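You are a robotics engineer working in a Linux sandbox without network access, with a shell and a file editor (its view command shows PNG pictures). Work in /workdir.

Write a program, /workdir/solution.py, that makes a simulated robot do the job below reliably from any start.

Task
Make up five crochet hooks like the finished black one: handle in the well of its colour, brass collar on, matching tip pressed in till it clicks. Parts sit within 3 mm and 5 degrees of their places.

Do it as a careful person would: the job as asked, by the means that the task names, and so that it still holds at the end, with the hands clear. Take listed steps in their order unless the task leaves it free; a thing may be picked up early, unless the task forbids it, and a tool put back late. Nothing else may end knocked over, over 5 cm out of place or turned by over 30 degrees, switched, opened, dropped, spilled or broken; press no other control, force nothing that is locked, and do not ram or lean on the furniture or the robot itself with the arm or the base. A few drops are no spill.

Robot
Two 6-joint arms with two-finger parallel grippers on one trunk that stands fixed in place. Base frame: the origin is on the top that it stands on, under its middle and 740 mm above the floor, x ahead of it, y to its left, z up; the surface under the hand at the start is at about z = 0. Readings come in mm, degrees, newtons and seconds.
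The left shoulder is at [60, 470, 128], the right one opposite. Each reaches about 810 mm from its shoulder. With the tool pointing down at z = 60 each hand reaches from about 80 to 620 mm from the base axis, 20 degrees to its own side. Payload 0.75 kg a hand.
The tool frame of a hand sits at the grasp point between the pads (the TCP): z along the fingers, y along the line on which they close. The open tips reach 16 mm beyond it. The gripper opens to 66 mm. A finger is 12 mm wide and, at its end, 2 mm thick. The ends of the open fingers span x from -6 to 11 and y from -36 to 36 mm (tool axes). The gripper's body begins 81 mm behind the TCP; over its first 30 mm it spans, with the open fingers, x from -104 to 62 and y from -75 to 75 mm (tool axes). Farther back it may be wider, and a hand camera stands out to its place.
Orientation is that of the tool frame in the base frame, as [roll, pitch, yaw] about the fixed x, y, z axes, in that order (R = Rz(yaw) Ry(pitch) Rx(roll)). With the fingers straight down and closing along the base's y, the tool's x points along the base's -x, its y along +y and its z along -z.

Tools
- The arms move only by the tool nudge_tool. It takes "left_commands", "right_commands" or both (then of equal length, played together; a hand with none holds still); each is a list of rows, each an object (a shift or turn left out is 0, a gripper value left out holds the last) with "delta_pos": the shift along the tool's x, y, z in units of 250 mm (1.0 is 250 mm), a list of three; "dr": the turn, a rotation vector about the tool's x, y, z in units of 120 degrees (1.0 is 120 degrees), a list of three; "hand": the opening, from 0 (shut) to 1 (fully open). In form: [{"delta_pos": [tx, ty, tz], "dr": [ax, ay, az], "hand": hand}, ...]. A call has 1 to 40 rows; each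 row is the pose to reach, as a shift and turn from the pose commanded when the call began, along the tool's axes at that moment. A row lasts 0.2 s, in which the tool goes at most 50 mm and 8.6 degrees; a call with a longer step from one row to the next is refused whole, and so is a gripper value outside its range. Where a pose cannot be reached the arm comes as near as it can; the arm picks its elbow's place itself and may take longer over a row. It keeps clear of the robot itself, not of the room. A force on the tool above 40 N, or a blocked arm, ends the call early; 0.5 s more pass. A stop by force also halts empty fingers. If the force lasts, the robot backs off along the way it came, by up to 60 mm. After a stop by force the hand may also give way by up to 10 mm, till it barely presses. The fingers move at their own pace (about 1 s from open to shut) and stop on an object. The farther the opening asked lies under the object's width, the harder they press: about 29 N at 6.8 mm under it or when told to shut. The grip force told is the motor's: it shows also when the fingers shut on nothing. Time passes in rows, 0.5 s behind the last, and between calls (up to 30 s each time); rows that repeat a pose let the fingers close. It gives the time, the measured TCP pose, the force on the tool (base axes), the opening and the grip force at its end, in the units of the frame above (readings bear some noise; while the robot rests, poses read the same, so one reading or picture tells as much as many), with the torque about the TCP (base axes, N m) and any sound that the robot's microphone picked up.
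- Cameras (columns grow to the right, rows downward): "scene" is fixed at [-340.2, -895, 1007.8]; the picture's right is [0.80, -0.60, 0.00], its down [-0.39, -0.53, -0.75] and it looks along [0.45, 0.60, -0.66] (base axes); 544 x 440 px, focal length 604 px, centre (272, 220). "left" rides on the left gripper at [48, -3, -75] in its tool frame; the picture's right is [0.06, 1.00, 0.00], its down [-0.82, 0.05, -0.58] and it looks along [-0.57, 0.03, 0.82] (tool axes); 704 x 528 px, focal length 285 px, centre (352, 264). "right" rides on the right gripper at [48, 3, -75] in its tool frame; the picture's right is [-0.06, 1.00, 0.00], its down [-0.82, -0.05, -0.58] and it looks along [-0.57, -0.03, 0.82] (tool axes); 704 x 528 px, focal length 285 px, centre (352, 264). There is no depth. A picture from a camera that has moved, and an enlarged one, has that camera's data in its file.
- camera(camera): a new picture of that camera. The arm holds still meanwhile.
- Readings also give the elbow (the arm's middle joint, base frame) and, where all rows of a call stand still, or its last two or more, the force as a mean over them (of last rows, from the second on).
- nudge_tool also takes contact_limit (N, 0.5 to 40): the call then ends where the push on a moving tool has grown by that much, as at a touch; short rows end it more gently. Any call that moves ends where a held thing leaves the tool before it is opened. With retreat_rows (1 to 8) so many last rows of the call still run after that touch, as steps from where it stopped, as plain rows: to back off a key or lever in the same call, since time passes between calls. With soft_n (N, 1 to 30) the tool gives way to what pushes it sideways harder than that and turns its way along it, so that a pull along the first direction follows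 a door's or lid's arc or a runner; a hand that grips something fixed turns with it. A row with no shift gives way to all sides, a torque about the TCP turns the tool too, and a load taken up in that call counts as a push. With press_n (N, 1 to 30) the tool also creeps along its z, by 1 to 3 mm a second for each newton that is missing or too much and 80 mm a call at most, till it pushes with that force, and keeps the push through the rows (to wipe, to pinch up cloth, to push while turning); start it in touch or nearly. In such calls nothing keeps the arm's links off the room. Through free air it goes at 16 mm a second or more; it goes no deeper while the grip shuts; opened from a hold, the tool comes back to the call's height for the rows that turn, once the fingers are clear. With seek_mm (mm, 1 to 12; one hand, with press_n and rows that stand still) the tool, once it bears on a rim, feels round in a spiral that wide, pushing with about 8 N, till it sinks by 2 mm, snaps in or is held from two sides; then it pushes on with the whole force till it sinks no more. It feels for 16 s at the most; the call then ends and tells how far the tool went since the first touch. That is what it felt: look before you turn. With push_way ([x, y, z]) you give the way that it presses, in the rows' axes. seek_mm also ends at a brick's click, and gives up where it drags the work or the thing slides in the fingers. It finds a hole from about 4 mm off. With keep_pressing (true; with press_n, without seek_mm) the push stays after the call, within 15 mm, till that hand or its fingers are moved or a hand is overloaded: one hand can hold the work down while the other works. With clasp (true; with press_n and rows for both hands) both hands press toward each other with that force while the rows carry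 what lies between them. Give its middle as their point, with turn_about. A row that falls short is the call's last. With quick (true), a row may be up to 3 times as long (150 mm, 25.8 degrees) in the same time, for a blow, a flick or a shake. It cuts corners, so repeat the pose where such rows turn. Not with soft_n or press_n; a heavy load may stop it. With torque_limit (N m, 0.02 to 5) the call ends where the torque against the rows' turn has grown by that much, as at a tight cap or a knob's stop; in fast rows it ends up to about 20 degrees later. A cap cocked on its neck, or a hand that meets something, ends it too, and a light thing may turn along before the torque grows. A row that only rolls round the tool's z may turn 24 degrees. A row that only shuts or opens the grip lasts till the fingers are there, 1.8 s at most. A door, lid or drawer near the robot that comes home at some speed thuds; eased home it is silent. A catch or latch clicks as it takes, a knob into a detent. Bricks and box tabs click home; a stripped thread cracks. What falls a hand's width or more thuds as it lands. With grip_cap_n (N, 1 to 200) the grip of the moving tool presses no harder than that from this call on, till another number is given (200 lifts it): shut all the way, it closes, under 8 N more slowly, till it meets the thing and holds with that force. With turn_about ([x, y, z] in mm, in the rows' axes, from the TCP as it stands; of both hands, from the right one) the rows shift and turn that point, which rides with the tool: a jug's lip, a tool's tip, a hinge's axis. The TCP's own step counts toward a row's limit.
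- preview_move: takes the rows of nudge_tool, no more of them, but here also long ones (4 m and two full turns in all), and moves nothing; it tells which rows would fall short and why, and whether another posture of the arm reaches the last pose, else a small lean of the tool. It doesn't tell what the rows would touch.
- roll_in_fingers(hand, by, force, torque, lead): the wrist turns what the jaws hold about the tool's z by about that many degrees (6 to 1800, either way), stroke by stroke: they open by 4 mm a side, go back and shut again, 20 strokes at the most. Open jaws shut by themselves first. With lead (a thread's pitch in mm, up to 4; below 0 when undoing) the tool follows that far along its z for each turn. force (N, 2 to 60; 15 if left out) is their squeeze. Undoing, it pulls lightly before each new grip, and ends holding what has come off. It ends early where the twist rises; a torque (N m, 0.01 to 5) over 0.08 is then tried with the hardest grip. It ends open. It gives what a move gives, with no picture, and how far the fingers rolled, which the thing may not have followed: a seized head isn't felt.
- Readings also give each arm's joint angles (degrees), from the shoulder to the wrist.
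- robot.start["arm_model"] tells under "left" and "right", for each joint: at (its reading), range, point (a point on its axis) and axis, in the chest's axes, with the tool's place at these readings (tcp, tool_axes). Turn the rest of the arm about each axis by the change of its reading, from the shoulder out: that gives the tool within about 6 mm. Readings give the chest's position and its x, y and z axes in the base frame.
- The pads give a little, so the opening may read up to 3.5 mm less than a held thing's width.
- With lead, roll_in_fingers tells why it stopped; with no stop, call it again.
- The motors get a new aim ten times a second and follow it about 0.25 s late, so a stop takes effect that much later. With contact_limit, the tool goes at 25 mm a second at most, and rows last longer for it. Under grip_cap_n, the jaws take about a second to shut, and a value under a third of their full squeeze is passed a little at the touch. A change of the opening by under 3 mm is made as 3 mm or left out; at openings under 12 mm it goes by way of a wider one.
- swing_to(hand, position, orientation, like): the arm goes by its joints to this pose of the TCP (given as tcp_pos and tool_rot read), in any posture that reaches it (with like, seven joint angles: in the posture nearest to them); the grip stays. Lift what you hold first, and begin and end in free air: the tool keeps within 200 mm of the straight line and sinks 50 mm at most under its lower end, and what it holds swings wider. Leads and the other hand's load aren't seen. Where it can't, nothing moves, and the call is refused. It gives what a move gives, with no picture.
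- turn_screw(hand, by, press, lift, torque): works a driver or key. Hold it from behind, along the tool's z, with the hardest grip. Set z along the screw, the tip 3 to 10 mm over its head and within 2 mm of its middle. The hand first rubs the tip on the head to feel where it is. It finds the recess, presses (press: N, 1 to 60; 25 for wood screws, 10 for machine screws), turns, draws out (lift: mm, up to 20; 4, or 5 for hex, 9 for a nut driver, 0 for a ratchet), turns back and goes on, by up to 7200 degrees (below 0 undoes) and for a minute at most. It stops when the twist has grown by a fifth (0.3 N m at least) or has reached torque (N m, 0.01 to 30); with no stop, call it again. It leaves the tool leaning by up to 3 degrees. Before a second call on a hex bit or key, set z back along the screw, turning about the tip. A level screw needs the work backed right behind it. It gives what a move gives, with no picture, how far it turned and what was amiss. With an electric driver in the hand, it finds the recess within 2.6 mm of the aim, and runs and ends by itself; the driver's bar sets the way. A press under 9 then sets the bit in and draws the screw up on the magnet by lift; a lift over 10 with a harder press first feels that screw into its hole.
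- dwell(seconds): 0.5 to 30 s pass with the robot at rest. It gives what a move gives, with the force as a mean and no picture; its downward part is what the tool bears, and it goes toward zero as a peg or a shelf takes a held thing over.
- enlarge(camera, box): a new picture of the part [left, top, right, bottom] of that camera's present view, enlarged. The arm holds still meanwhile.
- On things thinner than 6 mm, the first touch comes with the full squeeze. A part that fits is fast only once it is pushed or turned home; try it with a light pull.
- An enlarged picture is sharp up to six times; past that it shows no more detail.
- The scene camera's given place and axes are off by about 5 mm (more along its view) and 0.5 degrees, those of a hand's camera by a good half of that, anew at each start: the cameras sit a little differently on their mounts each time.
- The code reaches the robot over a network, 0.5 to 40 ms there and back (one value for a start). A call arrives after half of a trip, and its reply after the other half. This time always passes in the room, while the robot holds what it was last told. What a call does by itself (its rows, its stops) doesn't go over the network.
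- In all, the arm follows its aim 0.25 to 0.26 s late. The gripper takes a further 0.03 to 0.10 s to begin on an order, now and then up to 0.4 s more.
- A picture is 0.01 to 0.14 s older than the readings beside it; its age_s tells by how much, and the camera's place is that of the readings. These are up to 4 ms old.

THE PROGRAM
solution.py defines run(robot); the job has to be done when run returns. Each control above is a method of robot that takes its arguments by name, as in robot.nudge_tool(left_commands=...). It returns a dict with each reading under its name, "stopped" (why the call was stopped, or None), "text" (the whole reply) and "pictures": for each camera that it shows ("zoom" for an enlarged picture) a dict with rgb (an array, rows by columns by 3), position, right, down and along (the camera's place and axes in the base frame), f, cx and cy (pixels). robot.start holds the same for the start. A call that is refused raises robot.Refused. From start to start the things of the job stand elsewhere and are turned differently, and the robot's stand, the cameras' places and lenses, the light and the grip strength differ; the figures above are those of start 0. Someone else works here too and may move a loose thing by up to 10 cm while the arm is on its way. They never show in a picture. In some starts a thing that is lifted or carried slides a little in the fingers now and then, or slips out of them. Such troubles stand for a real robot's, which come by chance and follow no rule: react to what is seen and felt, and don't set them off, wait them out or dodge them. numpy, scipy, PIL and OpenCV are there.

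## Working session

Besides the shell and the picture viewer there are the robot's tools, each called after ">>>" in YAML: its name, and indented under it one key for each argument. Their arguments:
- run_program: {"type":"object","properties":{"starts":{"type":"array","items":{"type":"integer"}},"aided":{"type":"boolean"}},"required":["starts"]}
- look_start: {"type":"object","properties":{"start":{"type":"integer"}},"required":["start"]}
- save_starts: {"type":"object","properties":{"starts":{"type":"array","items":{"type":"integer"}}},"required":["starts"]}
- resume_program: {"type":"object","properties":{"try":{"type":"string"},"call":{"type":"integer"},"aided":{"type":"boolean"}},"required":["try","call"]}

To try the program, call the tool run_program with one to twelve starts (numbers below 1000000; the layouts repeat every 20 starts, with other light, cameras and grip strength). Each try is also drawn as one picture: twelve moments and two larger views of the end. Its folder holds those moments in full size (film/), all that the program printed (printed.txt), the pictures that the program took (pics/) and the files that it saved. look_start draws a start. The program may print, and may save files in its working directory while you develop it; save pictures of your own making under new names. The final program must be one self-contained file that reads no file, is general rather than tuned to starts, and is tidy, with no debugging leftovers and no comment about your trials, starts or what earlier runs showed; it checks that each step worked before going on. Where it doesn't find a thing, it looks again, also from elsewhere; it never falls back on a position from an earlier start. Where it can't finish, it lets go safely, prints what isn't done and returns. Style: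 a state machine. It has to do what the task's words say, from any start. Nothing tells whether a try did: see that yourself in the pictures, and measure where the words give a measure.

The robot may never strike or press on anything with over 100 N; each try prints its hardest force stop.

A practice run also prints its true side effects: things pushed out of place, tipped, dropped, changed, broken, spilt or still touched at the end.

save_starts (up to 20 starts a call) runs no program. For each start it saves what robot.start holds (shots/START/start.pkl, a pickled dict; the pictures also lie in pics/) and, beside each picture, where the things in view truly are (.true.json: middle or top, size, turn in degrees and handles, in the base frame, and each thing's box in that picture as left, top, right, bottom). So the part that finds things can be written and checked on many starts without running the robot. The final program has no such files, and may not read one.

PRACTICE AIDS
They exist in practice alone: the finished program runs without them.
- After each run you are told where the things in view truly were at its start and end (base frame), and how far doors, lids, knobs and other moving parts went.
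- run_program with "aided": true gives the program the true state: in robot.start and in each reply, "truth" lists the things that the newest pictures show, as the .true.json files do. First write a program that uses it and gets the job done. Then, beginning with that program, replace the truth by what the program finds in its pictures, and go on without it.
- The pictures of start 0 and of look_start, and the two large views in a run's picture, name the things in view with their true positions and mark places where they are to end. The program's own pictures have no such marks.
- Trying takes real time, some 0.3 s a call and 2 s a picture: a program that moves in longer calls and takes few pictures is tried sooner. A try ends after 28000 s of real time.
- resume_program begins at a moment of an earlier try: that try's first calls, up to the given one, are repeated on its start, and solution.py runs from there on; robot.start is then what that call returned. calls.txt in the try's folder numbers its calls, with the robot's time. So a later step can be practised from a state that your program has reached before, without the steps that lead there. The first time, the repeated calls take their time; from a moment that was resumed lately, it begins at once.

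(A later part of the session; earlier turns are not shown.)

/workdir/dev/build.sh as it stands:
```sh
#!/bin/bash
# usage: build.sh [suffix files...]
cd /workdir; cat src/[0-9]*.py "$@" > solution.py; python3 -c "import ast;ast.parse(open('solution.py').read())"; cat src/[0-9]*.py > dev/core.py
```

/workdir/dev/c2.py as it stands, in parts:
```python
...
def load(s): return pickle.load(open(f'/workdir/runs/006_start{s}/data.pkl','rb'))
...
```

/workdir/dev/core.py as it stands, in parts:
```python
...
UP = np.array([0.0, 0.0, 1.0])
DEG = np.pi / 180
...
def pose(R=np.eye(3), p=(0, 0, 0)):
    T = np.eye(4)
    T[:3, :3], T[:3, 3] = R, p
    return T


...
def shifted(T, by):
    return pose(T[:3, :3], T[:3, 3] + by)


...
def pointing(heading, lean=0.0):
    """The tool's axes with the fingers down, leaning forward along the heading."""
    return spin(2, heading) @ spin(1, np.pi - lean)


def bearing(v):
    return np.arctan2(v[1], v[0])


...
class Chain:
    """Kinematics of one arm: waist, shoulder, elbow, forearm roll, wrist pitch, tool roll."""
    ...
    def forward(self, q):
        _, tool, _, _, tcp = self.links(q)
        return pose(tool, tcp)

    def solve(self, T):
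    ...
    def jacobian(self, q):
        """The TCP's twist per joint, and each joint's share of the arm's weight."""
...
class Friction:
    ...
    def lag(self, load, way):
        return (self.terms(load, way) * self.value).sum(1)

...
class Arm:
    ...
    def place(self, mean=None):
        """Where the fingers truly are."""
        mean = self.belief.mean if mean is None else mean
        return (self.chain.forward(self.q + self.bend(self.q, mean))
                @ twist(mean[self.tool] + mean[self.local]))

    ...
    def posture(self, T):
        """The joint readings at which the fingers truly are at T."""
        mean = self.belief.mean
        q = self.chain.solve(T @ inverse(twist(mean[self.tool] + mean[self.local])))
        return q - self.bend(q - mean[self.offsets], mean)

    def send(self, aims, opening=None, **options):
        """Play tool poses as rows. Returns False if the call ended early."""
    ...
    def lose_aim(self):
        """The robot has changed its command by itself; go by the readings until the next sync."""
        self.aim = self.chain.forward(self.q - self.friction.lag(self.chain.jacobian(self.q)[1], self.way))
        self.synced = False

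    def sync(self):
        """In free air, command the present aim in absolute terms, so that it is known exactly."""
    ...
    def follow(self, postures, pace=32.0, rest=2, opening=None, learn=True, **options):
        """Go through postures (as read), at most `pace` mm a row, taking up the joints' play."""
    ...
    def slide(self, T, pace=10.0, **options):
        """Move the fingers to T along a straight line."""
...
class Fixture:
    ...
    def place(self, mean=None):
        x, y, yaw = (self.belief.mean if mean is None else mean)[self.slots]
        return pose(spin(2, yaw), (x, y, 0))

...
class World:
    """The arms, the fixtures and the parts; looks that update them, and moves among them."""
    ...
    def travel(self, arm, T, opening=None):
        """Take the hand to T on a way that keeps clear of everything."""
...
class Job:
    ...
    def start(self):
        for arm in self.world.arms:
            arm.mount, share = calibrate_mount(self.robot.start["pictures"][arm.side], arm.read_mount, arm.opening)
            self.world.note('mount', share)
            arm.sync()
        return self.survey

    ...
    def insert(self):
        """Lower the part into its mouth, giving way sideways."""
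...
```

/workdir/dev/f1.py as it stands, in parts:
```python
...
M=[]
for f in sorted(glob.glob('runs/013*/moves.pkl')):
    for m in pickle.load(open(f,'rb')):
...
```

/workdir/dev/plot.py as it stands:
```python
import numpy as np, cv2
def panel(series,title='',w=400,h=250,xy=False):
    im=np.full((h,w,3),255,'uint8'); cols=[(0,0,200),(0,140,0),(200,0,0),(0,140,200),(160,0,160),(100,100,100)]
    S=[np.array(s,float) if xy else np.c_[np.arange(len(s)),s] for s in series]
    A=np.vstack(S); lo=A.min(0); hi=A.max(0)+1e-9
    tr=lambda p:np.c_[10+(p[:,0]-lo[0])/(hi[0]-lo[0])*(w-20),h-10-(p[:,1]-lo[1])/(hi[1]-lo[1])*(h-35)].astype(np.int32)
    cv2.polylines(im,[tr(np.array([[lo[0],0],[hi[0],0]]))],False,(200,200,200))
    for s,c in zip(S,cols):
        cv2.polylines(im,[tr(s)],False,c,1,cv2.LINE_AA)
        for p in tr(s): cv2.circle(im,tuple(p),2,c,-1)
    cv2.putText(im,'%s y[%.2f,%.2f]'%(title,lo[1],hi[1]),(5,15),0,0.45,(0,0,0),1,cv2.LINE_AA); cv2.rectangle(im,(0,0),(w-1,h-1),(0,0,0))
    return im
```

>>> run_program:
  starts: [1]

```text
start 1: the program ran to its end; ended at 214 s after 234 calls; force stops 0; side effects: none; picture: runs/014_start1/film.png
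truly, at the start (base frame, mm): hook stand middle [309.0, -131.0, 20.0], turned 23.0 degrees; hook handle middle [329.0, 197.0, 57.0], turned -98.0 degrees; brass collar middle [213.0, -324.0, 25.0], turned -85.0 degrees; hook handle middle [244.0, 239.0, 57.0], turned -98.0 degrees; brass collar middle [217.0, -371.0, 25.0], turned -85.0 degrees; hook handle middle [228.0, 120.0, 57.0], turned -98.0 degrees; brass collar middle [221.0, -419.0, 25.0], turned -85.0 degrees; hook handle middle [321.0, 137.0, 57.0], turned -98.0 degrees; brass collar middle [225.0, -467.0, 25.0], turned -85.0 degrees; hook handle middle [236.0, 179.0, 57.0], turned -98.0 degrees; brass collar middle [228.0, -515.0, 25.0], turned -85.0 degrees; hook tip middle [285.0, -414.0, 46.0], turned -85.0 degrees; hook tip middle [343.0, -445.0, 46.0], turned -85.0 degrees; hook tip middle [291.0, -484.0, 46.0], turned -85.0 degrees; hook tip middle [280.0, -344.0, 46.0], turned -85.0 degrees; hook tip middle [337.0, -375.0, 46.0], turned -85.0 degrees
truly, at the end (base frame, mm): hook stand middle [309.0, -131.0, 20.0], turned 23.0 degrees; hook handle middle [329.0, 197.0, 57.0], turned -98.0 degrees; brass collar middle [213.0, -324.0, 25.0], turned -85.0 degrees; hook handle middle [244.0, 239.0, 57.0], turned -98.0 degrees; brass collar middle [217.0, -371.0, 25.0], turned -85.0 degrees; hook handle middle [228.0, 120.0, 57.0], turned -98.0 degrees; brass collar middle [221.0, -419.0, 25.0], turned -85.0 degrees; hook handle middle [321.0, 137.0, 57.0], turned -98.0 degrees; brass collar middle [225.0, -467.0, 25.0], turned -85.0 degrees; hook handle middle [236.0, 179.0, 57.0], turned -98.0 degrees; brass collar middle [228.0, -515.0, 25.0], turned -85.0 degrees; hook tip middle [285.0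, -414.0, 46.0], turned -85.0 degrees; hook tip middle [343.0, -445.0, 46.0], turned -85.0 degrees; hook tip middle [291.0, -484.0, 46.0], turned -85.0 degrees; hook tip middle [280.0, -344.0, 46.0], turned -85.0 degrees; hook tip middle [337.0, -375.0, 46.0], turned -85.0 degrees
```

```bash
cd /workdir; cat > dev/f3.py <<'E'
import pickle, numpy as np, sys, cv2
sys.path.insert(0,'dev')
from core import *
from plot import panel
D=pickle.load(open('runs/014_start1/data.pkl','rb')); ims=[]
for tag in ('j6','j5','j1','j3','x','z'):
    r=[x for x in D if x[0]==tag]
    c=np.array([x[2] for x in r])/DEG; q=np.array([x[3] for x in r])/DEG
    P=np.array([x[5] for x in r]); C=np.array([x[1][:3,3] for x in r])
    ims.append(np.hstack([panel([q[:,j]-c[0,j],c[:,j]-c[0,j]],tag+' j%d'%(j+1),260,180) for j in range(6)]+[panel(list((P-C).T),'pos err',260,180)]))
cv2.imwrite('/tmp/a.png',np.vstack(ims))
E
python3 dev/f3.py
```

```text
(no output)
```

View /tmp/a.png

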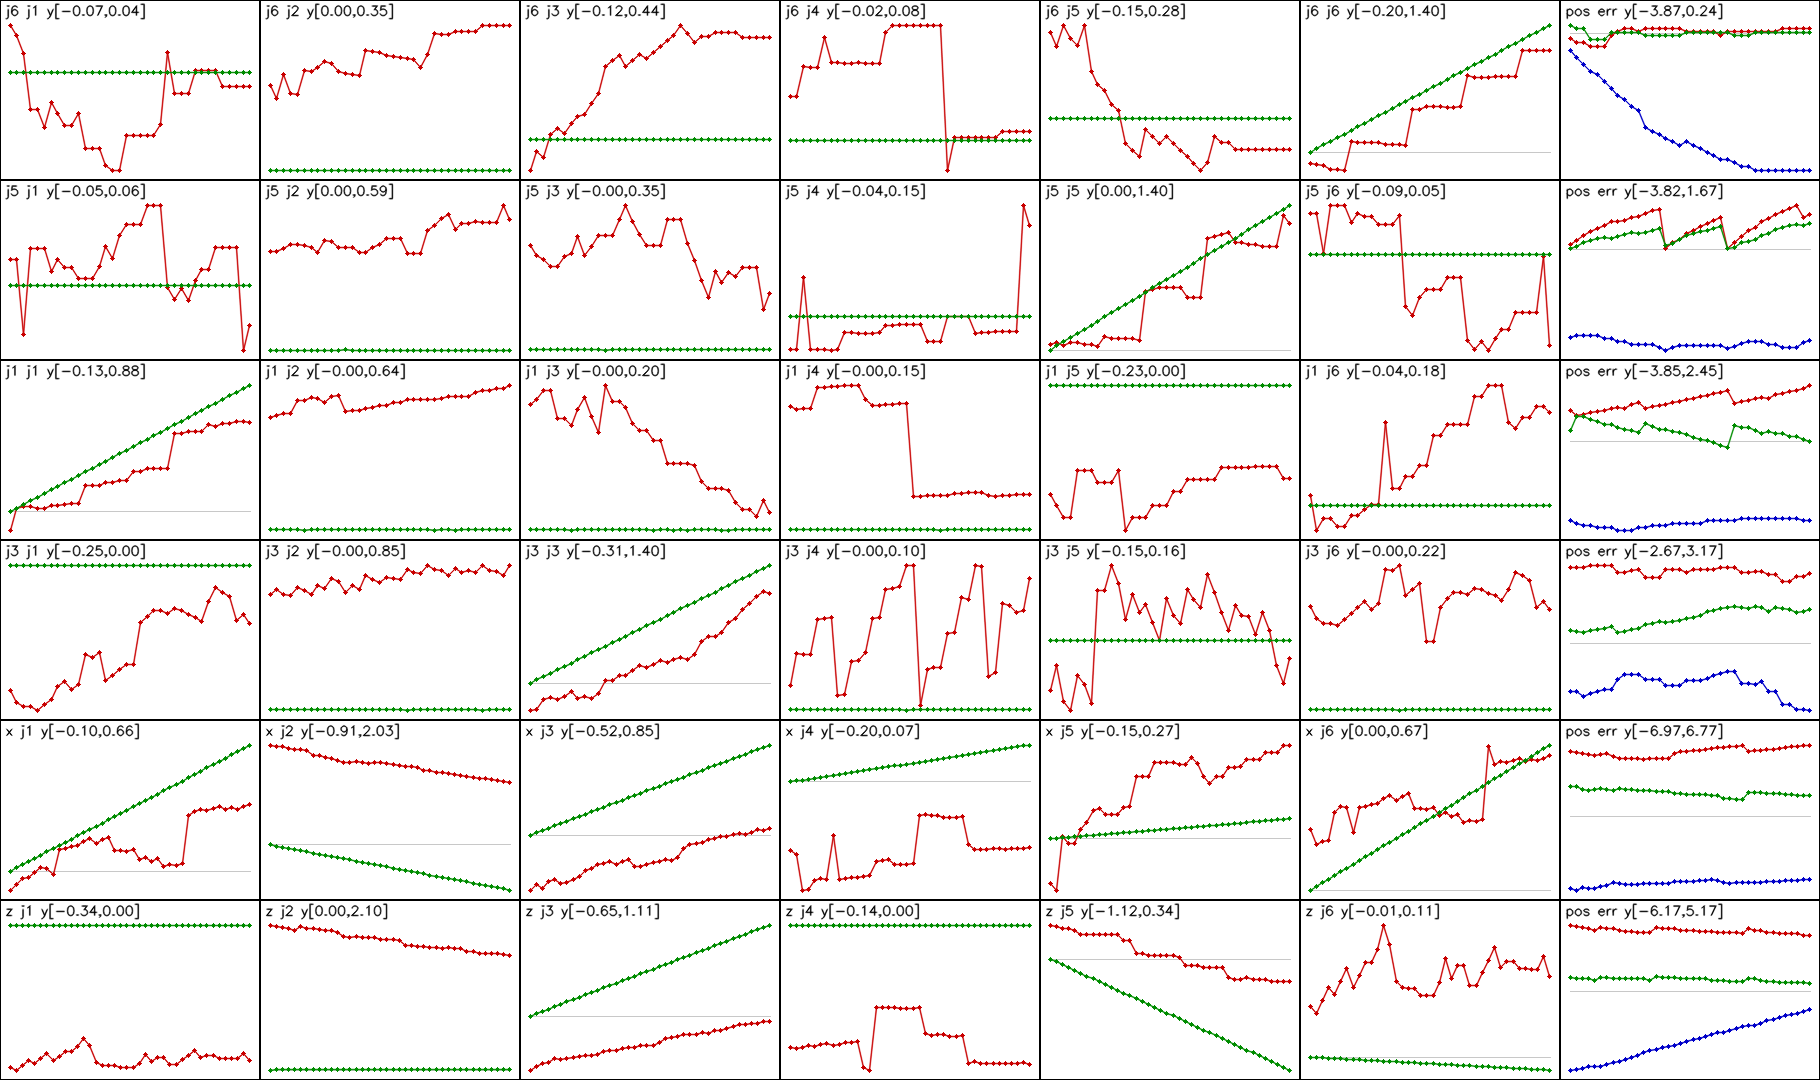

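```bash
cd /workdir; cat > dev/e8.py <<'E'

import pickle
def run(robot):
    w = World(robot); Lh, R = w.arms; D = []
    R.sync(); Lh.sync()
    w.travel(R, pose(pointing(0.3), [330, -330, 280]))
    R.synced = False; R.sync()
    def go(Ts, tag):
        R.send(Ts); T = Ts[-1]
        D.append((tag, T.copy(), R.chain.solve(T), R.q.copy(), R.reply['right_joint angles'], R.reply['right_tcp_pos'], R.reply['right_tool_rot'], R.reply['time'], R.reply['right_wrist_force'], R.reply['right_ft_torque']))
    q00 = R.chain.solve(R.aim)
    for j, step in ((5, .04), (4, .04), (0, .025), (2, .04)):
        for k in range(28):
            q = q00.copy(); q[j] += k * step * DEG
            go([R.chain.forward(q - s * DEG * np.array([.5, 1, .7, 1, 1, 1])) for s in (2, 4, 4, 2, 1, 0, 0, 0)], 'j%d' % (j + 1))
    q = q00.copy(); go([R.chain.forward(q)] * 3, 'pre')
    for k in list(range(24)) + list(range(24, -1, -1)):
        q = q00.copy(); q[5] += k * .06 * DEG; go([R.chain.forward(q)] * 4, 'updown')
    pickle.dump(D, open('data.pkl', 'wb'))
E
dev/build.sh dev/e8.py
```

```text
(no output)
```

>>> run_program:
  starts: [1]

```text
start 1: the program ran to its end; ended at 306 s after 166 calls; force stops 0; side effects: none; picture: runs/015_start1/film.png
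truly, at the start (base frame, mm): hook stand middle [309.0, -131.0, 20.0], turned 23.0 degrees; hook handle middle [329.0, 197.0, 57.0], turned -98.0 degrees; brass collar middle [213.0, -324.0, 25.0], turned -85.0 degrees; hook handle middle [244.0, 239.0, 57.0], turned -98.0 degrees; brass collar middle [217.0, -371.0, 25.0], turned -85.0 degrees; hook handle middle [228.0, 120.0, 57.0], turned -98.0 degrees; brass collar middle [221.0, -419.0, 25.0], turned -85.0 degrees; hook handle middle [321.0, 137.0, 57.0], turned -98.0 degrees; brass collar middle [225.0, -467.0, 25.0], turned -85.0 degrees; hook handle middle [236.0, 179.0, 57.0], turned -98.0 degrees; brass collar middle [228.0, -515.0, 25.0], turned -85.0 degrees; hook tip middle [285.0, -414.0, 46.0], turned -85.0 degrees; hook tip middle [343.0, -445.0, 46.0], turned -85.0 degrees; hook tip middle [291.0, -484.0, 46.0], turned -85.0 degrees; hook tip middle [280.0, -344.0, 46.0], turned -85.0 degrees; hook tip middle [337.0, -375.0, 46.0], turned -85.0 degrees
truly, at the end (base frame, mm): hook stand middle [309.0, -131.0, 20.0], turned 23.0 degrees; hook handle middle [329.0, 197.0, 57.0], turned -98.0 degrees; brass collar middle [213.0, -324.0, 25.0], turned -85.0 degrees; hook handle middle [244.0, 239.0, 57.0], turned -98.0 degrees; brass collar middle [217.0, -371.0, 25.0], turned -85.0 degrees; hook handle middle [228.0, 120.0, 57.0], turned -98.0 degrees; brass collar middle [221.0, -419.0, 25.0], turned -85.0 degrees; hook handle middle [321.0, 137.0, 57.0], turned -98.0 degrees; brass collar middle [225.0, -467.0, 25.0], turned -85.0 degrees; hook handle middle [236.0, 179.0, 57.0], turned -98.0 degrees; brass collar middle [228.0, -515.0, 25.0], turned -85.0 degrees; hook tip middle [285.0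, -414.0, 46.0], turned -85.0 degrees; hook tip middle [343.0, -445.0, 46.0], turned -85.0 degrees; hook tip middle [291.0, -484.0, 46.0], turned -85.0 degrees; hook tip middle [280.0, -344.0, 46.0], turned -85.0 degrees; hook tip middle [337.0, -375.0, 46.0], turned -85.0 degrees
```

```bash
cd /workdir; cat > dev/f3.py <<'E'
import pickle, numpy as np, sys, cv2
sys.path.insert(0,'dev')
from core import *
from plot import panel
D=pickle.load(open('runs/015_start1/data.pkl','rb')); ims=[]
for tag in ('j6','j5','j1','j3','updown'):
    r=[x for x in D if x[0]==tag]
    c=np.array([x[2] for x in r])/DEG; q=np.array([x[3] for x in r])/DEG
    P=np.array([x[5] for x in r]); C=np.array([x[1][:3,3] for x in r])
    ims.append(np.hstack([panel([q[:,j]-c[0,j],c[:,j]-c[0,j]],tag+' j%d'%(j+1),260,180) for j in range(6)]+[panel(list((P-C).T),'pos err',260,180) if tag!='updown' else panel([[x[9][2] for x in r]],'tz',260,180)]))
cv2.imwrite('/tmp/a.png',np.vstack(ims))
E
python3 dev/f3.py
```

```text
(no output)
```

View /tmp/a.png

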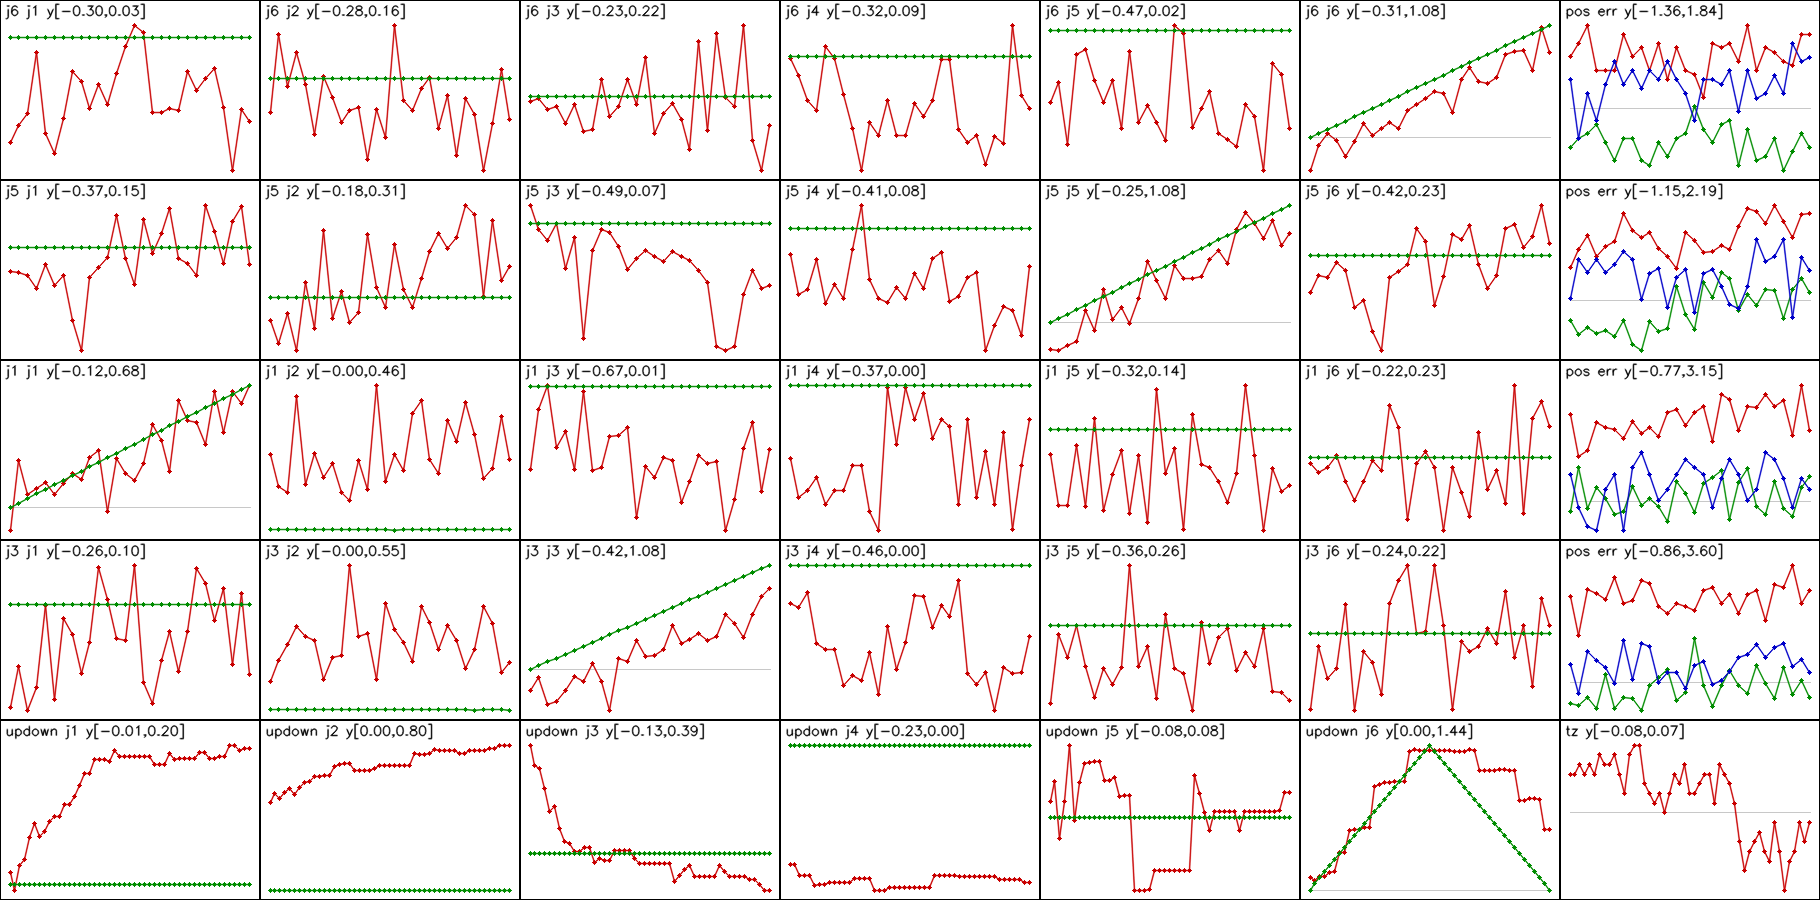

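```bash
cd /workdir; cat > dev/f4.py <<'E'
import pickle, numpy as np, sys, cv2, glob
sys.path.insert(0,'dev')
from core import *
from plot import panel
np.set_printoptions(suppress=True, precision=2, linewidth=200)
st=pickle.load(open('shots/1/start.pkl','rb')); ch=Chain(st,'right')
D=pickle.load(open('runs/015_start1/data.pkl','rb'))
tau=[];lag=[]
for x in D:
    J,load=ch.jacobian(x[3]); tau.append(J.T@np.r_[np.array(x[8])/1000,x[9]]); lag.append(x[3]-x[2])
tau=np.array(tau);lag=np.array(lag)
ims=[np.hstack([panel([lag[:,j]/DEG,tau[:,j]/np.array([43,265,227,78,37,10.4])[j]/DEG],'j%d'%(j+1),600,220) for j in js]) for js in ((0,1,2),(3,4,5))]
print(load)
# lag vs load from the job runs
M=[m for f in sorted(glob.glob('runs/013*/moves.pkl')) for m in pickle.load(open(f,'rb'))]
row=[]
for j in (1,2,4):
    S=[]
    for w in (1,-1):
        S.append(np.array([(m['load'][j],(m['q1']-m['c1'])[j]/DEG) for m in M if m['ok'] and m['learn'] and m['way'][j]==w and (m['q1']-(m['via'][-2] if len(m['via'])>1 else m['q0']))[j]*w>0.3*DEG]))
    im=np.full((300,600,3),255,'uint8'); A=np.vstack(S); lo,hi=A.min(0),A.max(0)
    for s,c in zip(S,((0,0,200),(200,0,0))):
        for p in s: cv2.circle(im,(int(10+(p[0]-lo[0])/(hi[0]-lo[0])*580),int(290-(p[1]-lo[1])/(hi[1]-lo[1])*260)),3,c,-1)
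        k=np.polyfit(s[:,0],s[:,1],1); print(j+1,k,(np.polyval(k,s[:,0])-s[:,1]).std(),len(s))
    cv2.putText(im,'j%d load %.1f..%.1f lag %.2f..%.2f'%(j+1,lo[0],hi[0],lo[1],hi[1]),(5,15),0,.5,(0,0,0)); row.append(im)
cv2.imwrite('/tmp/a.png',np.vstack(ims+[np.hstack(row)]))
E
python3 dev/f4.py
```

```text
[0.   3.71 3.49 0.02 0.07 0.  ]
2 [ 0.1  -0.36] 0.1698435242687623 141
2 [ 0.38 -0.29] 0.15985303566965092 27
3 [ 0.14 -0.52] 0.2496348230408783 197
3 [-0.06  0.77] 0.27426928557745045 16
5 [-0.03 -0.02] 0.2045562137380605 27
5 [0.41 0.19] 0.2585801737170177 193
```

View /tmp/a.png

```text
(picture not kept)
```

```bash
cd /workdir; cat > dev/f5.py <<'E'
import pickle, numpy as np, sys, glob
np.set_printoptions(suppress=True, precision=2, linewidth=200)
for name in ('ls3','full','first3'):
  for f in sorted(glob.glob('runs/013*/moves.pkl')):
    M=[m for m in pickle.load(open(f,'rb')) if m['ok']]
    A=[];b=[]
    for m in M:
        J=m['J'].copy(); J[:3]/=1000; lag=m['q1']-m['c1']
        P={'ls3':np.linalg.pinv(J[:3].T),'full':np.linalg.inv(J.T)[:3],'first3':np.c_[np.linalg.inv(J[:3,:3].T),np.zeros((3,3))]}[name]
        A.append(np.hstack([P*lag,P[:,[1,2,4]]*m['load'][[1,2,4]],P])); b.append(m['F'])
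    A=np.vstack(A);b=np.concatenate(b); x=np.linalg.lstsq(A,b,rcond=None)[0]
    print(name,f[5:15],x[:6],x[6:9],x[9:12],'rms',(A@x-b).std(),b.std())
E
python3 dev/f5.py
```

```text
ls3 013_start0 [ 69.03 126.12 491.75  71.39 163.2    0.  ] [-0.42 -2.79 -2.31] [ 0.05 -0.89  6.86] rms 3.76991864152268 7.199430101728116
ls3 013_start1 [130.74 162.69 583.05 323.85 348.68   0.  ] [ -0.56 -12.07   0.74] [-0.05  2.34 35.98] rms 4.459732173789839 8.775434215277707
ls3 013_start2 [ 77.33 137.18 430.36 134.26 163.6    0.  ] [-0.2  -3.23  3.34] [ 0.21 -1.02  8.24] rms 3.9107596079684295 6.39903221600667
ls3 013_start3 [ 30.39 146.02 703.51 316.36 592.35  -0.  ] [-0.56 -6.94 -7.05] [-0.8   2.82 17.87] rms 4.261085215919403 8.42824663837719
full 013_start0 [ 62.13  98.78 133.63 -23.81 -14.34 -21.3 ] [-0.29  0.03  0.86] [-0.52 -1.23 -2.7 ] rms 3.2908325180770417 7.199430101728116
full 013_start1 [  43.13   99.38  124.6   198.02 -148.1   -52.38] [-0.5  -1.32  1.41] [0.76 1.41 4.41] rms 4.127605552845607 8.775434215277707
full 013_start2 [122.61  88.93  90.65 187.34 -36.11 -92.23] [-0.19  0.53  0.08] [ 0.76 -0.04 -2.27] rms 3.8753062777217075 6.39903221600667
full 013_start3 [  72.83   88.63  129.81   21.36 -195.68  -20.31] [-0.42 -2.6   2.03] [-3.16  2.07  9.78] rms 3.9972674411835256 8.42824663837719
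first3 013_start0 [ 33.04  99.53 183.42   0.     0.    -0.  ] [-0.37 -1.14  0.  ] [-0.01 -0.43  1.51] rms 4.0927636408365595 7.199430101728116
first3 013_start1 [ 49.48 109.91 153.19   0.     0.    -0.  ] [-0.56 -3.21  0.  ] [ 0.03  0.44 10.02] rms 5.047172513678201 8.775434215277707
first3 013_start2 [ 29.91 105.97 141.41  -0.    -0.     0.  ] [-0.18  0.46  0.  ] [-0.   -1.09 -2.98] rms 4.140057463873167 6.39903221600667
first3 013_start3 [ 23.06 110.46 169.44   0.    -0.     0.  ] [-0.38 -2.35  0.  ] [-0.04 -0.15  7.07] rms 5.166793958483598 8.42824663837719
```

```bash
cd /workdir; cat > dev/e8.py <<'E'

import pickle
def run(robot):
    w = World(robot); Lh, R = w.arms; D = []
    R.sync(); Lh.sync()
    def go(T, tag, n=3, **o):
        ok = R.send([T] * n, **o)
        D.append((tag, T.copy(), R.chain.solve(T), R.q.copy(), R.reply['right_joint angles'], R.reply['right_tcp_pos'], R.reply['right_tool_rot'], R.reply['time'], R.reply['right_wrist_force'], R.reply['right_ft_torque'], R.reply['text'], ok))
        return ok
    for site, lean in (([520, -330], 0), ([150, -230], 0.2)):
        h = bearing(np.array(site) - R.chain.shoulder[:2]); T = pose(pointing(h, lean), [*site, 200])
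        R.follow([R.posture(shifted(R.place(), [0, 0, 220 - R.place()[2, 3]])), R.posture(T)], opening=0); R.slide(shifted(T, -160 * UP), 25)
        R.synced = False; R.sync(); T = R.aim
        for k in range(22):
            T = shifted(T, -3.5 * UP)
            if not go(T, 'down') or R.force[2] > 26: break
        c = R.chain.solve(T)
        for j, a in ((4, 1.5), (2, 1.0), (0, 1.0), (3, 1.5)):
            for s in (1, -1, 0):
                q = c.copy(); q[j] += s * a * DEG; go(R.chain.forward(q), 'j%d' % (j + 1))
        R.slide(shifted(R.place(), 15 * UP)); R.slide(shifted(R.place(), -12 * UP))
        for f in (8, 16, 24):
            go(R.aim, 'press%d' % f, 10, press_n=f, push_way=(-UP @ R.aim[:3, :3]).tolist())
        go(R.aim, 'after')
        R.lose_aim(); R.send([shifted(R.aim, 40 * UP), shifted(R.aim, 80 * UP), shifted(R.aim, 120 * UP)]); R.lose_aim(); R.sync()
    pickle.dump(D, open('data.pkl', 'wb'))
E
dev/build.sh dev/e8.py
```

```text
(no output)
```

>>> run_program:
  starts: [1]

```text
start 1: the program ran to its end; ended at 94 s after 70 calls; force stops 6, the hardest at 65 N; side effects: none; picture: runs/016_start1/film.png
truly, at the start (base frame, mm): hook stand middle [309.0, -131.0, 20.0], turned 23.0 degrees; hook handle middle [329.0, 197.0, 57.0], turned -98.0 degrees; brass collar middle [213.0, -324.0, 25.0], turned -85.0 degrees; hook handle middle [244.0, 239.0, 57.0], turned -98.0 degrees; brass collar middle [217.0, -371.0, 25.0], turned -85.0 degrees; hook handle middle [228.0, 120.0, 57.0], turned -98.0 degrees; brass collar middle [221.0, -419.0, 25.0], turned -85.0 degrees; hook handle middle [321.0, 137.0, 57.0], turned -98.0 degrees; brass collar middle [225.0, -467.0, 25.0], turned -85.0 degrees; hook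 handle middle [236.0, 179.0, 57.0], turned -98.0 degrees; brass collar middle [228.0, -515.0, 25.0], turned -85.0 degrees; hook tip middle [285.0, -414.0, 46.0], turned -85.0 degrees; hook tip middle [343.0, -445.0, 46.0], turned -85.0 degrees; hook tip middle [291.0, -484.0, 46.0], turned -85.0 degrees; hook tip middle [280.0, -344.0, 46.0], turned -85.0 degrees; hook tip middle [337.0, -375.0, 46.0], turned -85.0 degrees
truly, at the end (base frame, mm): hook stand middle [309.0, -131.0, 20.0], turned 23.0 degrees; hook handle middle [329.0, 197.0, 57.0], turned -98.0 degrees; brass collar middle [213.0, -324.0, 25.0], turned -85.0 degrees; hook handle middle [244.0, 239.0, 57.0], turned -98.0 degrees; brass collar middle [217.0, -371.0, 25.0], turned -85.0 degrees; hook handle middle [228.0, 120.0, 57.0], turned -98.0 degrees; brass collar middle [221.0, -419.0, 25.0], turned -85.0 degrees; hook handle middle [321.0, 137.0, 57.0], turned -98.0 degrees; brass collar middle [225.0, -467.0, 25.0], turned -85.0 degrees; hook handle middle [236.0, 179.0, 57.0], turned -98.0 degrees; brass collar middle [228.0, -515.0, 25.0], turned -85.0 degrees; hook tip middle [285.0, -414.0, 46.0], turned -85.0 degrees; hook tip middle [343.0, -445.0, 46.0], turned -85.0 degrees; hook tip middle [291.0, -484.0, 46.0], turned -85.0 degrees; hook tip middle [280.0, -344.0, 46.0], turned -85.0 degrees; hook tip middle [337.0, -375.0, 46.0], turned -85.0 degrees
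```

```bash
cd /workdir; cat > dev/f6.py <<'E'
import pickle, numpy as np, sys
sys.path.insert(0,'dev')
from core import *
np.set_printoptions(suppress=True, precision=2, linewidth=200)
D=pickle.load(open('runs/016_start1/data.pkl','rb'))
for x in D:
    print(x[0],np.array(x[5]),(x[3]-x[2])/DEG,np.array(x[8]),np.array(x[9]),'' if x[11] else 'STOP')
print([l for l in D[-2][10].split('\n') if not l.startswith(('left_','right_','chest'))])
E
python3 dev/f6.py
```

```text
down [ 521.2 -330.2   34.6] [ 0.02  0.53 -0.44 -0.06  0.55  0.23] [4.  0.9 5.1] [-0.17  0.28 -0.01] 
down [ 521.3 -330.2   31.5] [ 0.02  0.52 -0.5  -0.06  0.62  0.23] [3.8 1.3 4.8] [-0.14  0.32 -0.02] 
down [ 520.8 -330.6   28.4] [-0.01  0.38 -0.34 -0.06  0.6   0.2 ] [3.4 1.8 4.5] [-0.13  0.29 -0.02] 
down [ 521.4 -330.2   25.4] [ 0.02  0.4  -0.48 -0.06  0.62  0.23] [2.9 1.  5.8] [-0.12  0.28  0.01] 
down [ 521.6 -330.5   21.6] [-0.02  0.44 -0.5  -0.06  0.6   0.19] [3.5 0.9 4.9] [-0.17  0.29 -0.01] 
down [ 520.5 -330.6   17.5] [ 0.    0.42 -0.35 -0.06  0.66  0.22] [-0.6 -0.2  4.2] [-0.14  0.26  0.01] 
down [ 521.1 -330.7   16.7] [-0.03  0.16 -0.46 -0.06  0.83  0.28] [ 3.7  2.  11.5] [-0.15  0.41  0.03] 
down [ 521.1 -330.7   16.7] [-0.03 -0.14 -0.65 -0.06  1.33  0.29] [ 0.7  0.7 17. ] [-0.22  0.55 -0.02] 
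down [ 521.1 -330.7   16.7] [-0.03 -0.58 -0.62 -0.07  1.54  0.29] [ 1.7  0.2 21.3] [-0.18  0.61 -0.06] 
down [ 521.  -330.7   16.7] [-0.03 -1.04 -0.55 -0.07  1.72  0.29] [-1.7 -1.  25.2] [-0.25  0.75 -0.02] 
down [ 521.  -330.7   16.7] [-0.03 -1.36 -0.72 -0.07  2.22  0.29] [-7.1 -1.8 31.1] [-0.32  0.87  0.  ] 
j5 [ 521.  -330.8   16.8] [-0.04 -1.37 -0.72 -0.07  0.73  0.18] [-1.4 -0.8 24.4] [-0.11  0.52 -0.02] 
j5 [ 520.9 -330.8   16.7] [-0.08 -1.62 -0.25  0.05  3.11  0.19] [-13.4  -3.7  35.2] [-0.45  1.12  0.01] 
j5 [ 520.9 -330.8   16.7] [-0.08 -1.69 -0.14  0.05  1.46  0.19] [-8.  -1.9 29.9] [-0.27  0.83 -0.02] 
j3 [ 520.8 -330.9   16.8] [-0.08 -1.84 -0.89  0.05  1.16  0.18] [-0.3  0.  29.6] [-0.16  0.63  0.04] 
j3 [ 521.2 -331.5   16.7] [-0.17 -1.61  0.73  0.05  1.62  0.  ] [2.4 1.1 1. ] [-0.02  0.01  0.02] STOP
j3 [ 521.2 -331.5   16.7] [-0.17 -1.61 -0.27  0.05  1.62  0.  ] [-8.2 -4.9 17. ] [-0.13  0.6  -0.02] 
j1 [ 521.1 -331.5   16.6] [-0.91 -1.62 -0.24 -0.63  1.59  0.26] [-13.4  -9.7  16.8] [-0.04  0.23 -0.03] 
j1 [ 521.3 -331.5   16.7] [ 0.75 -1.59 -0.3   0.27  1.63  0.21] [-8.1 -1.4 18.6] [-0.07  0.65  0.04] 
j1 [ 521.2 -331.5   16.6] [-0.08 -1.6  -0.27 -0.18  1.61  0.59] [-7.6 -5.2 19.5] [-0.18  0.71 -0.05] 
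j4 [ 521.3 -331.7   16.7] [-0.36 -1.61 -0.28 -1.01  1.62  0.41] [-14.1  -8.1  17.6] [-0.25  0.05  0.13] 
j4 [ 521.3 -331.3   16.7] [ 0.27 -1.58 -0.31  0.43  1.63  0.34] [-17.6  -4.5  15.7] [ 0.11  0.05 -0.06] 
j4 [ 521.4 -331.4   16.6] [ 0.09 -1.56 -0.34 -0.63  1.64  0.46] [-9.2 -4.4 18.2] [-0.26  0.45  0.08] 
press8 [ 527.9 -326.8   16.7] [ 0.14  1.41  0.97  0.04 -3.05  0.3 ] [ 3.9  2.1 17.9] [-0.22  0.57  0.  ] 
press16 [ 527.9 -326.7   16.7] [ 0.15  1.35  1.07  0.04 -3.19  0.31] [-5.7 -2.6 18.7] [-0.21  0.52  0.05] 
press24 [ 527.8 -326.8   16.7] [ 0.14  1.27  1.22  0.04 -3.36  0.3 ] [-7.9 -2.  27.9] [-0.28  0.81  0.06] 
after [ 527.8 -326.8   16.7] [ 0.14  1.27  1.22  0.04 -3.36  0.3 ] [-8.3 -4.1 28.4] [-0.29  0.81  0.01] 
down [ 149.8 -228.7   38.3] [-0.11  0.13 -0.38  0.12  0.52 -0.2 ] [-0.4  0.9  6.9] [-0.29  0.04  0.02] 
down [ 149.4 -229.5   34.8] [-0.08 -0.04 -0.21  0.11  0.53 -0.17] [0.4 2.1 6.3] [-0.31  0.09  0.05] 
down [ 149.4 -229.4   31.3] [-0.07 -0.03 -0.23  0.11  0.54 -0.16] [-0.4  1.8  6.6] [-0.34  0.05  0.05] 
down [ 149.4 -229.4   27.8] [-0.07 -0.04 -0.23  0.11  0.54 -0.16] [0.6 1.5 5.9] [-0.32  0.06  0.04] 
down [ 149.5 -229.2   24.4] [-0.08 -0.02 -0.28  0.12  0.57 -0.17] [1.3 1.6 6.6] [-0.31  0.1   0.04] 
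down [ 149.8 -228.5   20.9] [-0.09  0.06 -0.35  0.13  0.46 -0.19] [0.7 2.  6.9] [-0.33  0.12  0.05] 
down [ 149.8 -228.5   17.5] [-0.09  0.09 -0.42  0.13  0.62 -0.19] [0.  1.1 7.1] [-0.34  0.09  0.04] 
down [ 149.9 -228.3   15.8] [-0.09 -0.28 -0.53  0.13  0.99 -0.2 ] [-0.8 -2.7 21.4] [-0.52  0.18  0.03] 
down [ 149.7 -228.4   15.8] [-0.15 -1.11 -0.6   0.35  1.69 -0.44] [-2.6 -3.9 -0.4] [ 0.32 -0.07  0.01] STOP
j5 [ 150.  -228.4   15.8] [-0.22 -1.1  -0.62  0.38  0.19 -0.54] [-2.   2.  13.7] [-0.22  0.06  0.03] 
j5 [ 149.7 -228.5   15.8] [-0.15 -1.27 -0.37  0.35  2.82 -0.45] [-1.6 -3.6  0.6] [ 0.25 -0.07 -0.04] STOP
j5 [ 149.8 -228.4   15.8] [-0.15 -1.25 -0.39  0.31  1.32 -0.31] [ -7.2 -11.4  24.3] [-0.45  0.13  0.  ] 
j3 [ 150.  -228.6   15.7] [ 0.04 -1.34 -1.22 -0.34  1.04  0.34] [-0.4  0.5 30.5] [-0.48  0.28 -0.05] 
j3 [ 149.6 -228.4   15.8] [ 0.07 -1.21  0.55 -0.14  1.44  0.19] [ -9.3 -21.9  24.2] [-0.11  0.11  0.03] 
j3 [ 149.8 -228.4   15.8] [ 0.02 -1.2  -0.47 -0.12  1.44  0.13] [ -7.3 -11.9  25.9] [-0.27  0.08  0.01] 
j1 [ 149.8 -228.5   15.7] [-1.05 -1.2  -0.44  0.04  1.41 -0.37] [  1.  -14.   31.3] [-0.67  0.25 -0.19] 
j1 [ 149.8 -228.3   15.8] [ 0.79 -1.18 -0.48  0.49  1.44 -0.44] [-13.3  -9.9  26.2] [-0.28  0.14  0.09] 
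j1 [ 149.8 -228.4   15.8] [ 0.05 -1.2  -0.47 -0.22  1.44  0.45] [ -5.8 -14.4  31.4] [-0.45  0.29 -0.06] 
j4 [ 149.9 -228.4   15.8] [-0.55 -1.2  -0.46 -0.2   1.43 -0.69] [ -3.  -14.   27.6] [-0.43  0.06  0.15] 
j4 [ 149.8 -228.2   15.8] [ 0.06 -1.17 -0.5   1.3   1.45 -0.54] [-9.8 -9.1 23.7] [-0.23  0.34 -0.16] 
j4 [ 149.7 -228.3   15.8] [ 0.17 -1.19 -0.48 -0.45  1.44 -0.22] [ -6.1 -11.9  25.8] [-0.33  0.2   0.05] 
press8 [ 153.3 -221.3   15.8] [-0.41  1.77  0.26  0.3  -2.36 -0.59] [-2.2 -3.6  1.5] [ 0.25 -0.04 -0.02] STOP
press16 [ 153.3 -221.4   15.8] [-0.15 -0.01  0.02 -0.27  0.04  0.16] [-2.9 -4.1  0.1] [ 0.25 -0.16  0.07] STOP
press24 [ 153.2 -221.3   15.8] [-0.1   0.11 -0.15 -0.31  0.3   0.24] [-2.4 -3.3 -0.8] [ 0.25 -0.16  0.09] STOP
after [ 153.1 -221.4   15.8] [-0.31  0.12 -0.18  0.23  0.43 -0.04] [-2.4 -2.6 -1.4] [ 0.28 -0.15  0.06] 
['time: 91.0', "right joints allow a turn about the tool's z of: [170.0, -170.0]", 'stops so far: 6, the hardest at 65 N', 'stopped in row 3 (right hand): the force on the tool passed its limit at 49 N (the readings are from after the stop); the commanded pose is now the measured one']
```

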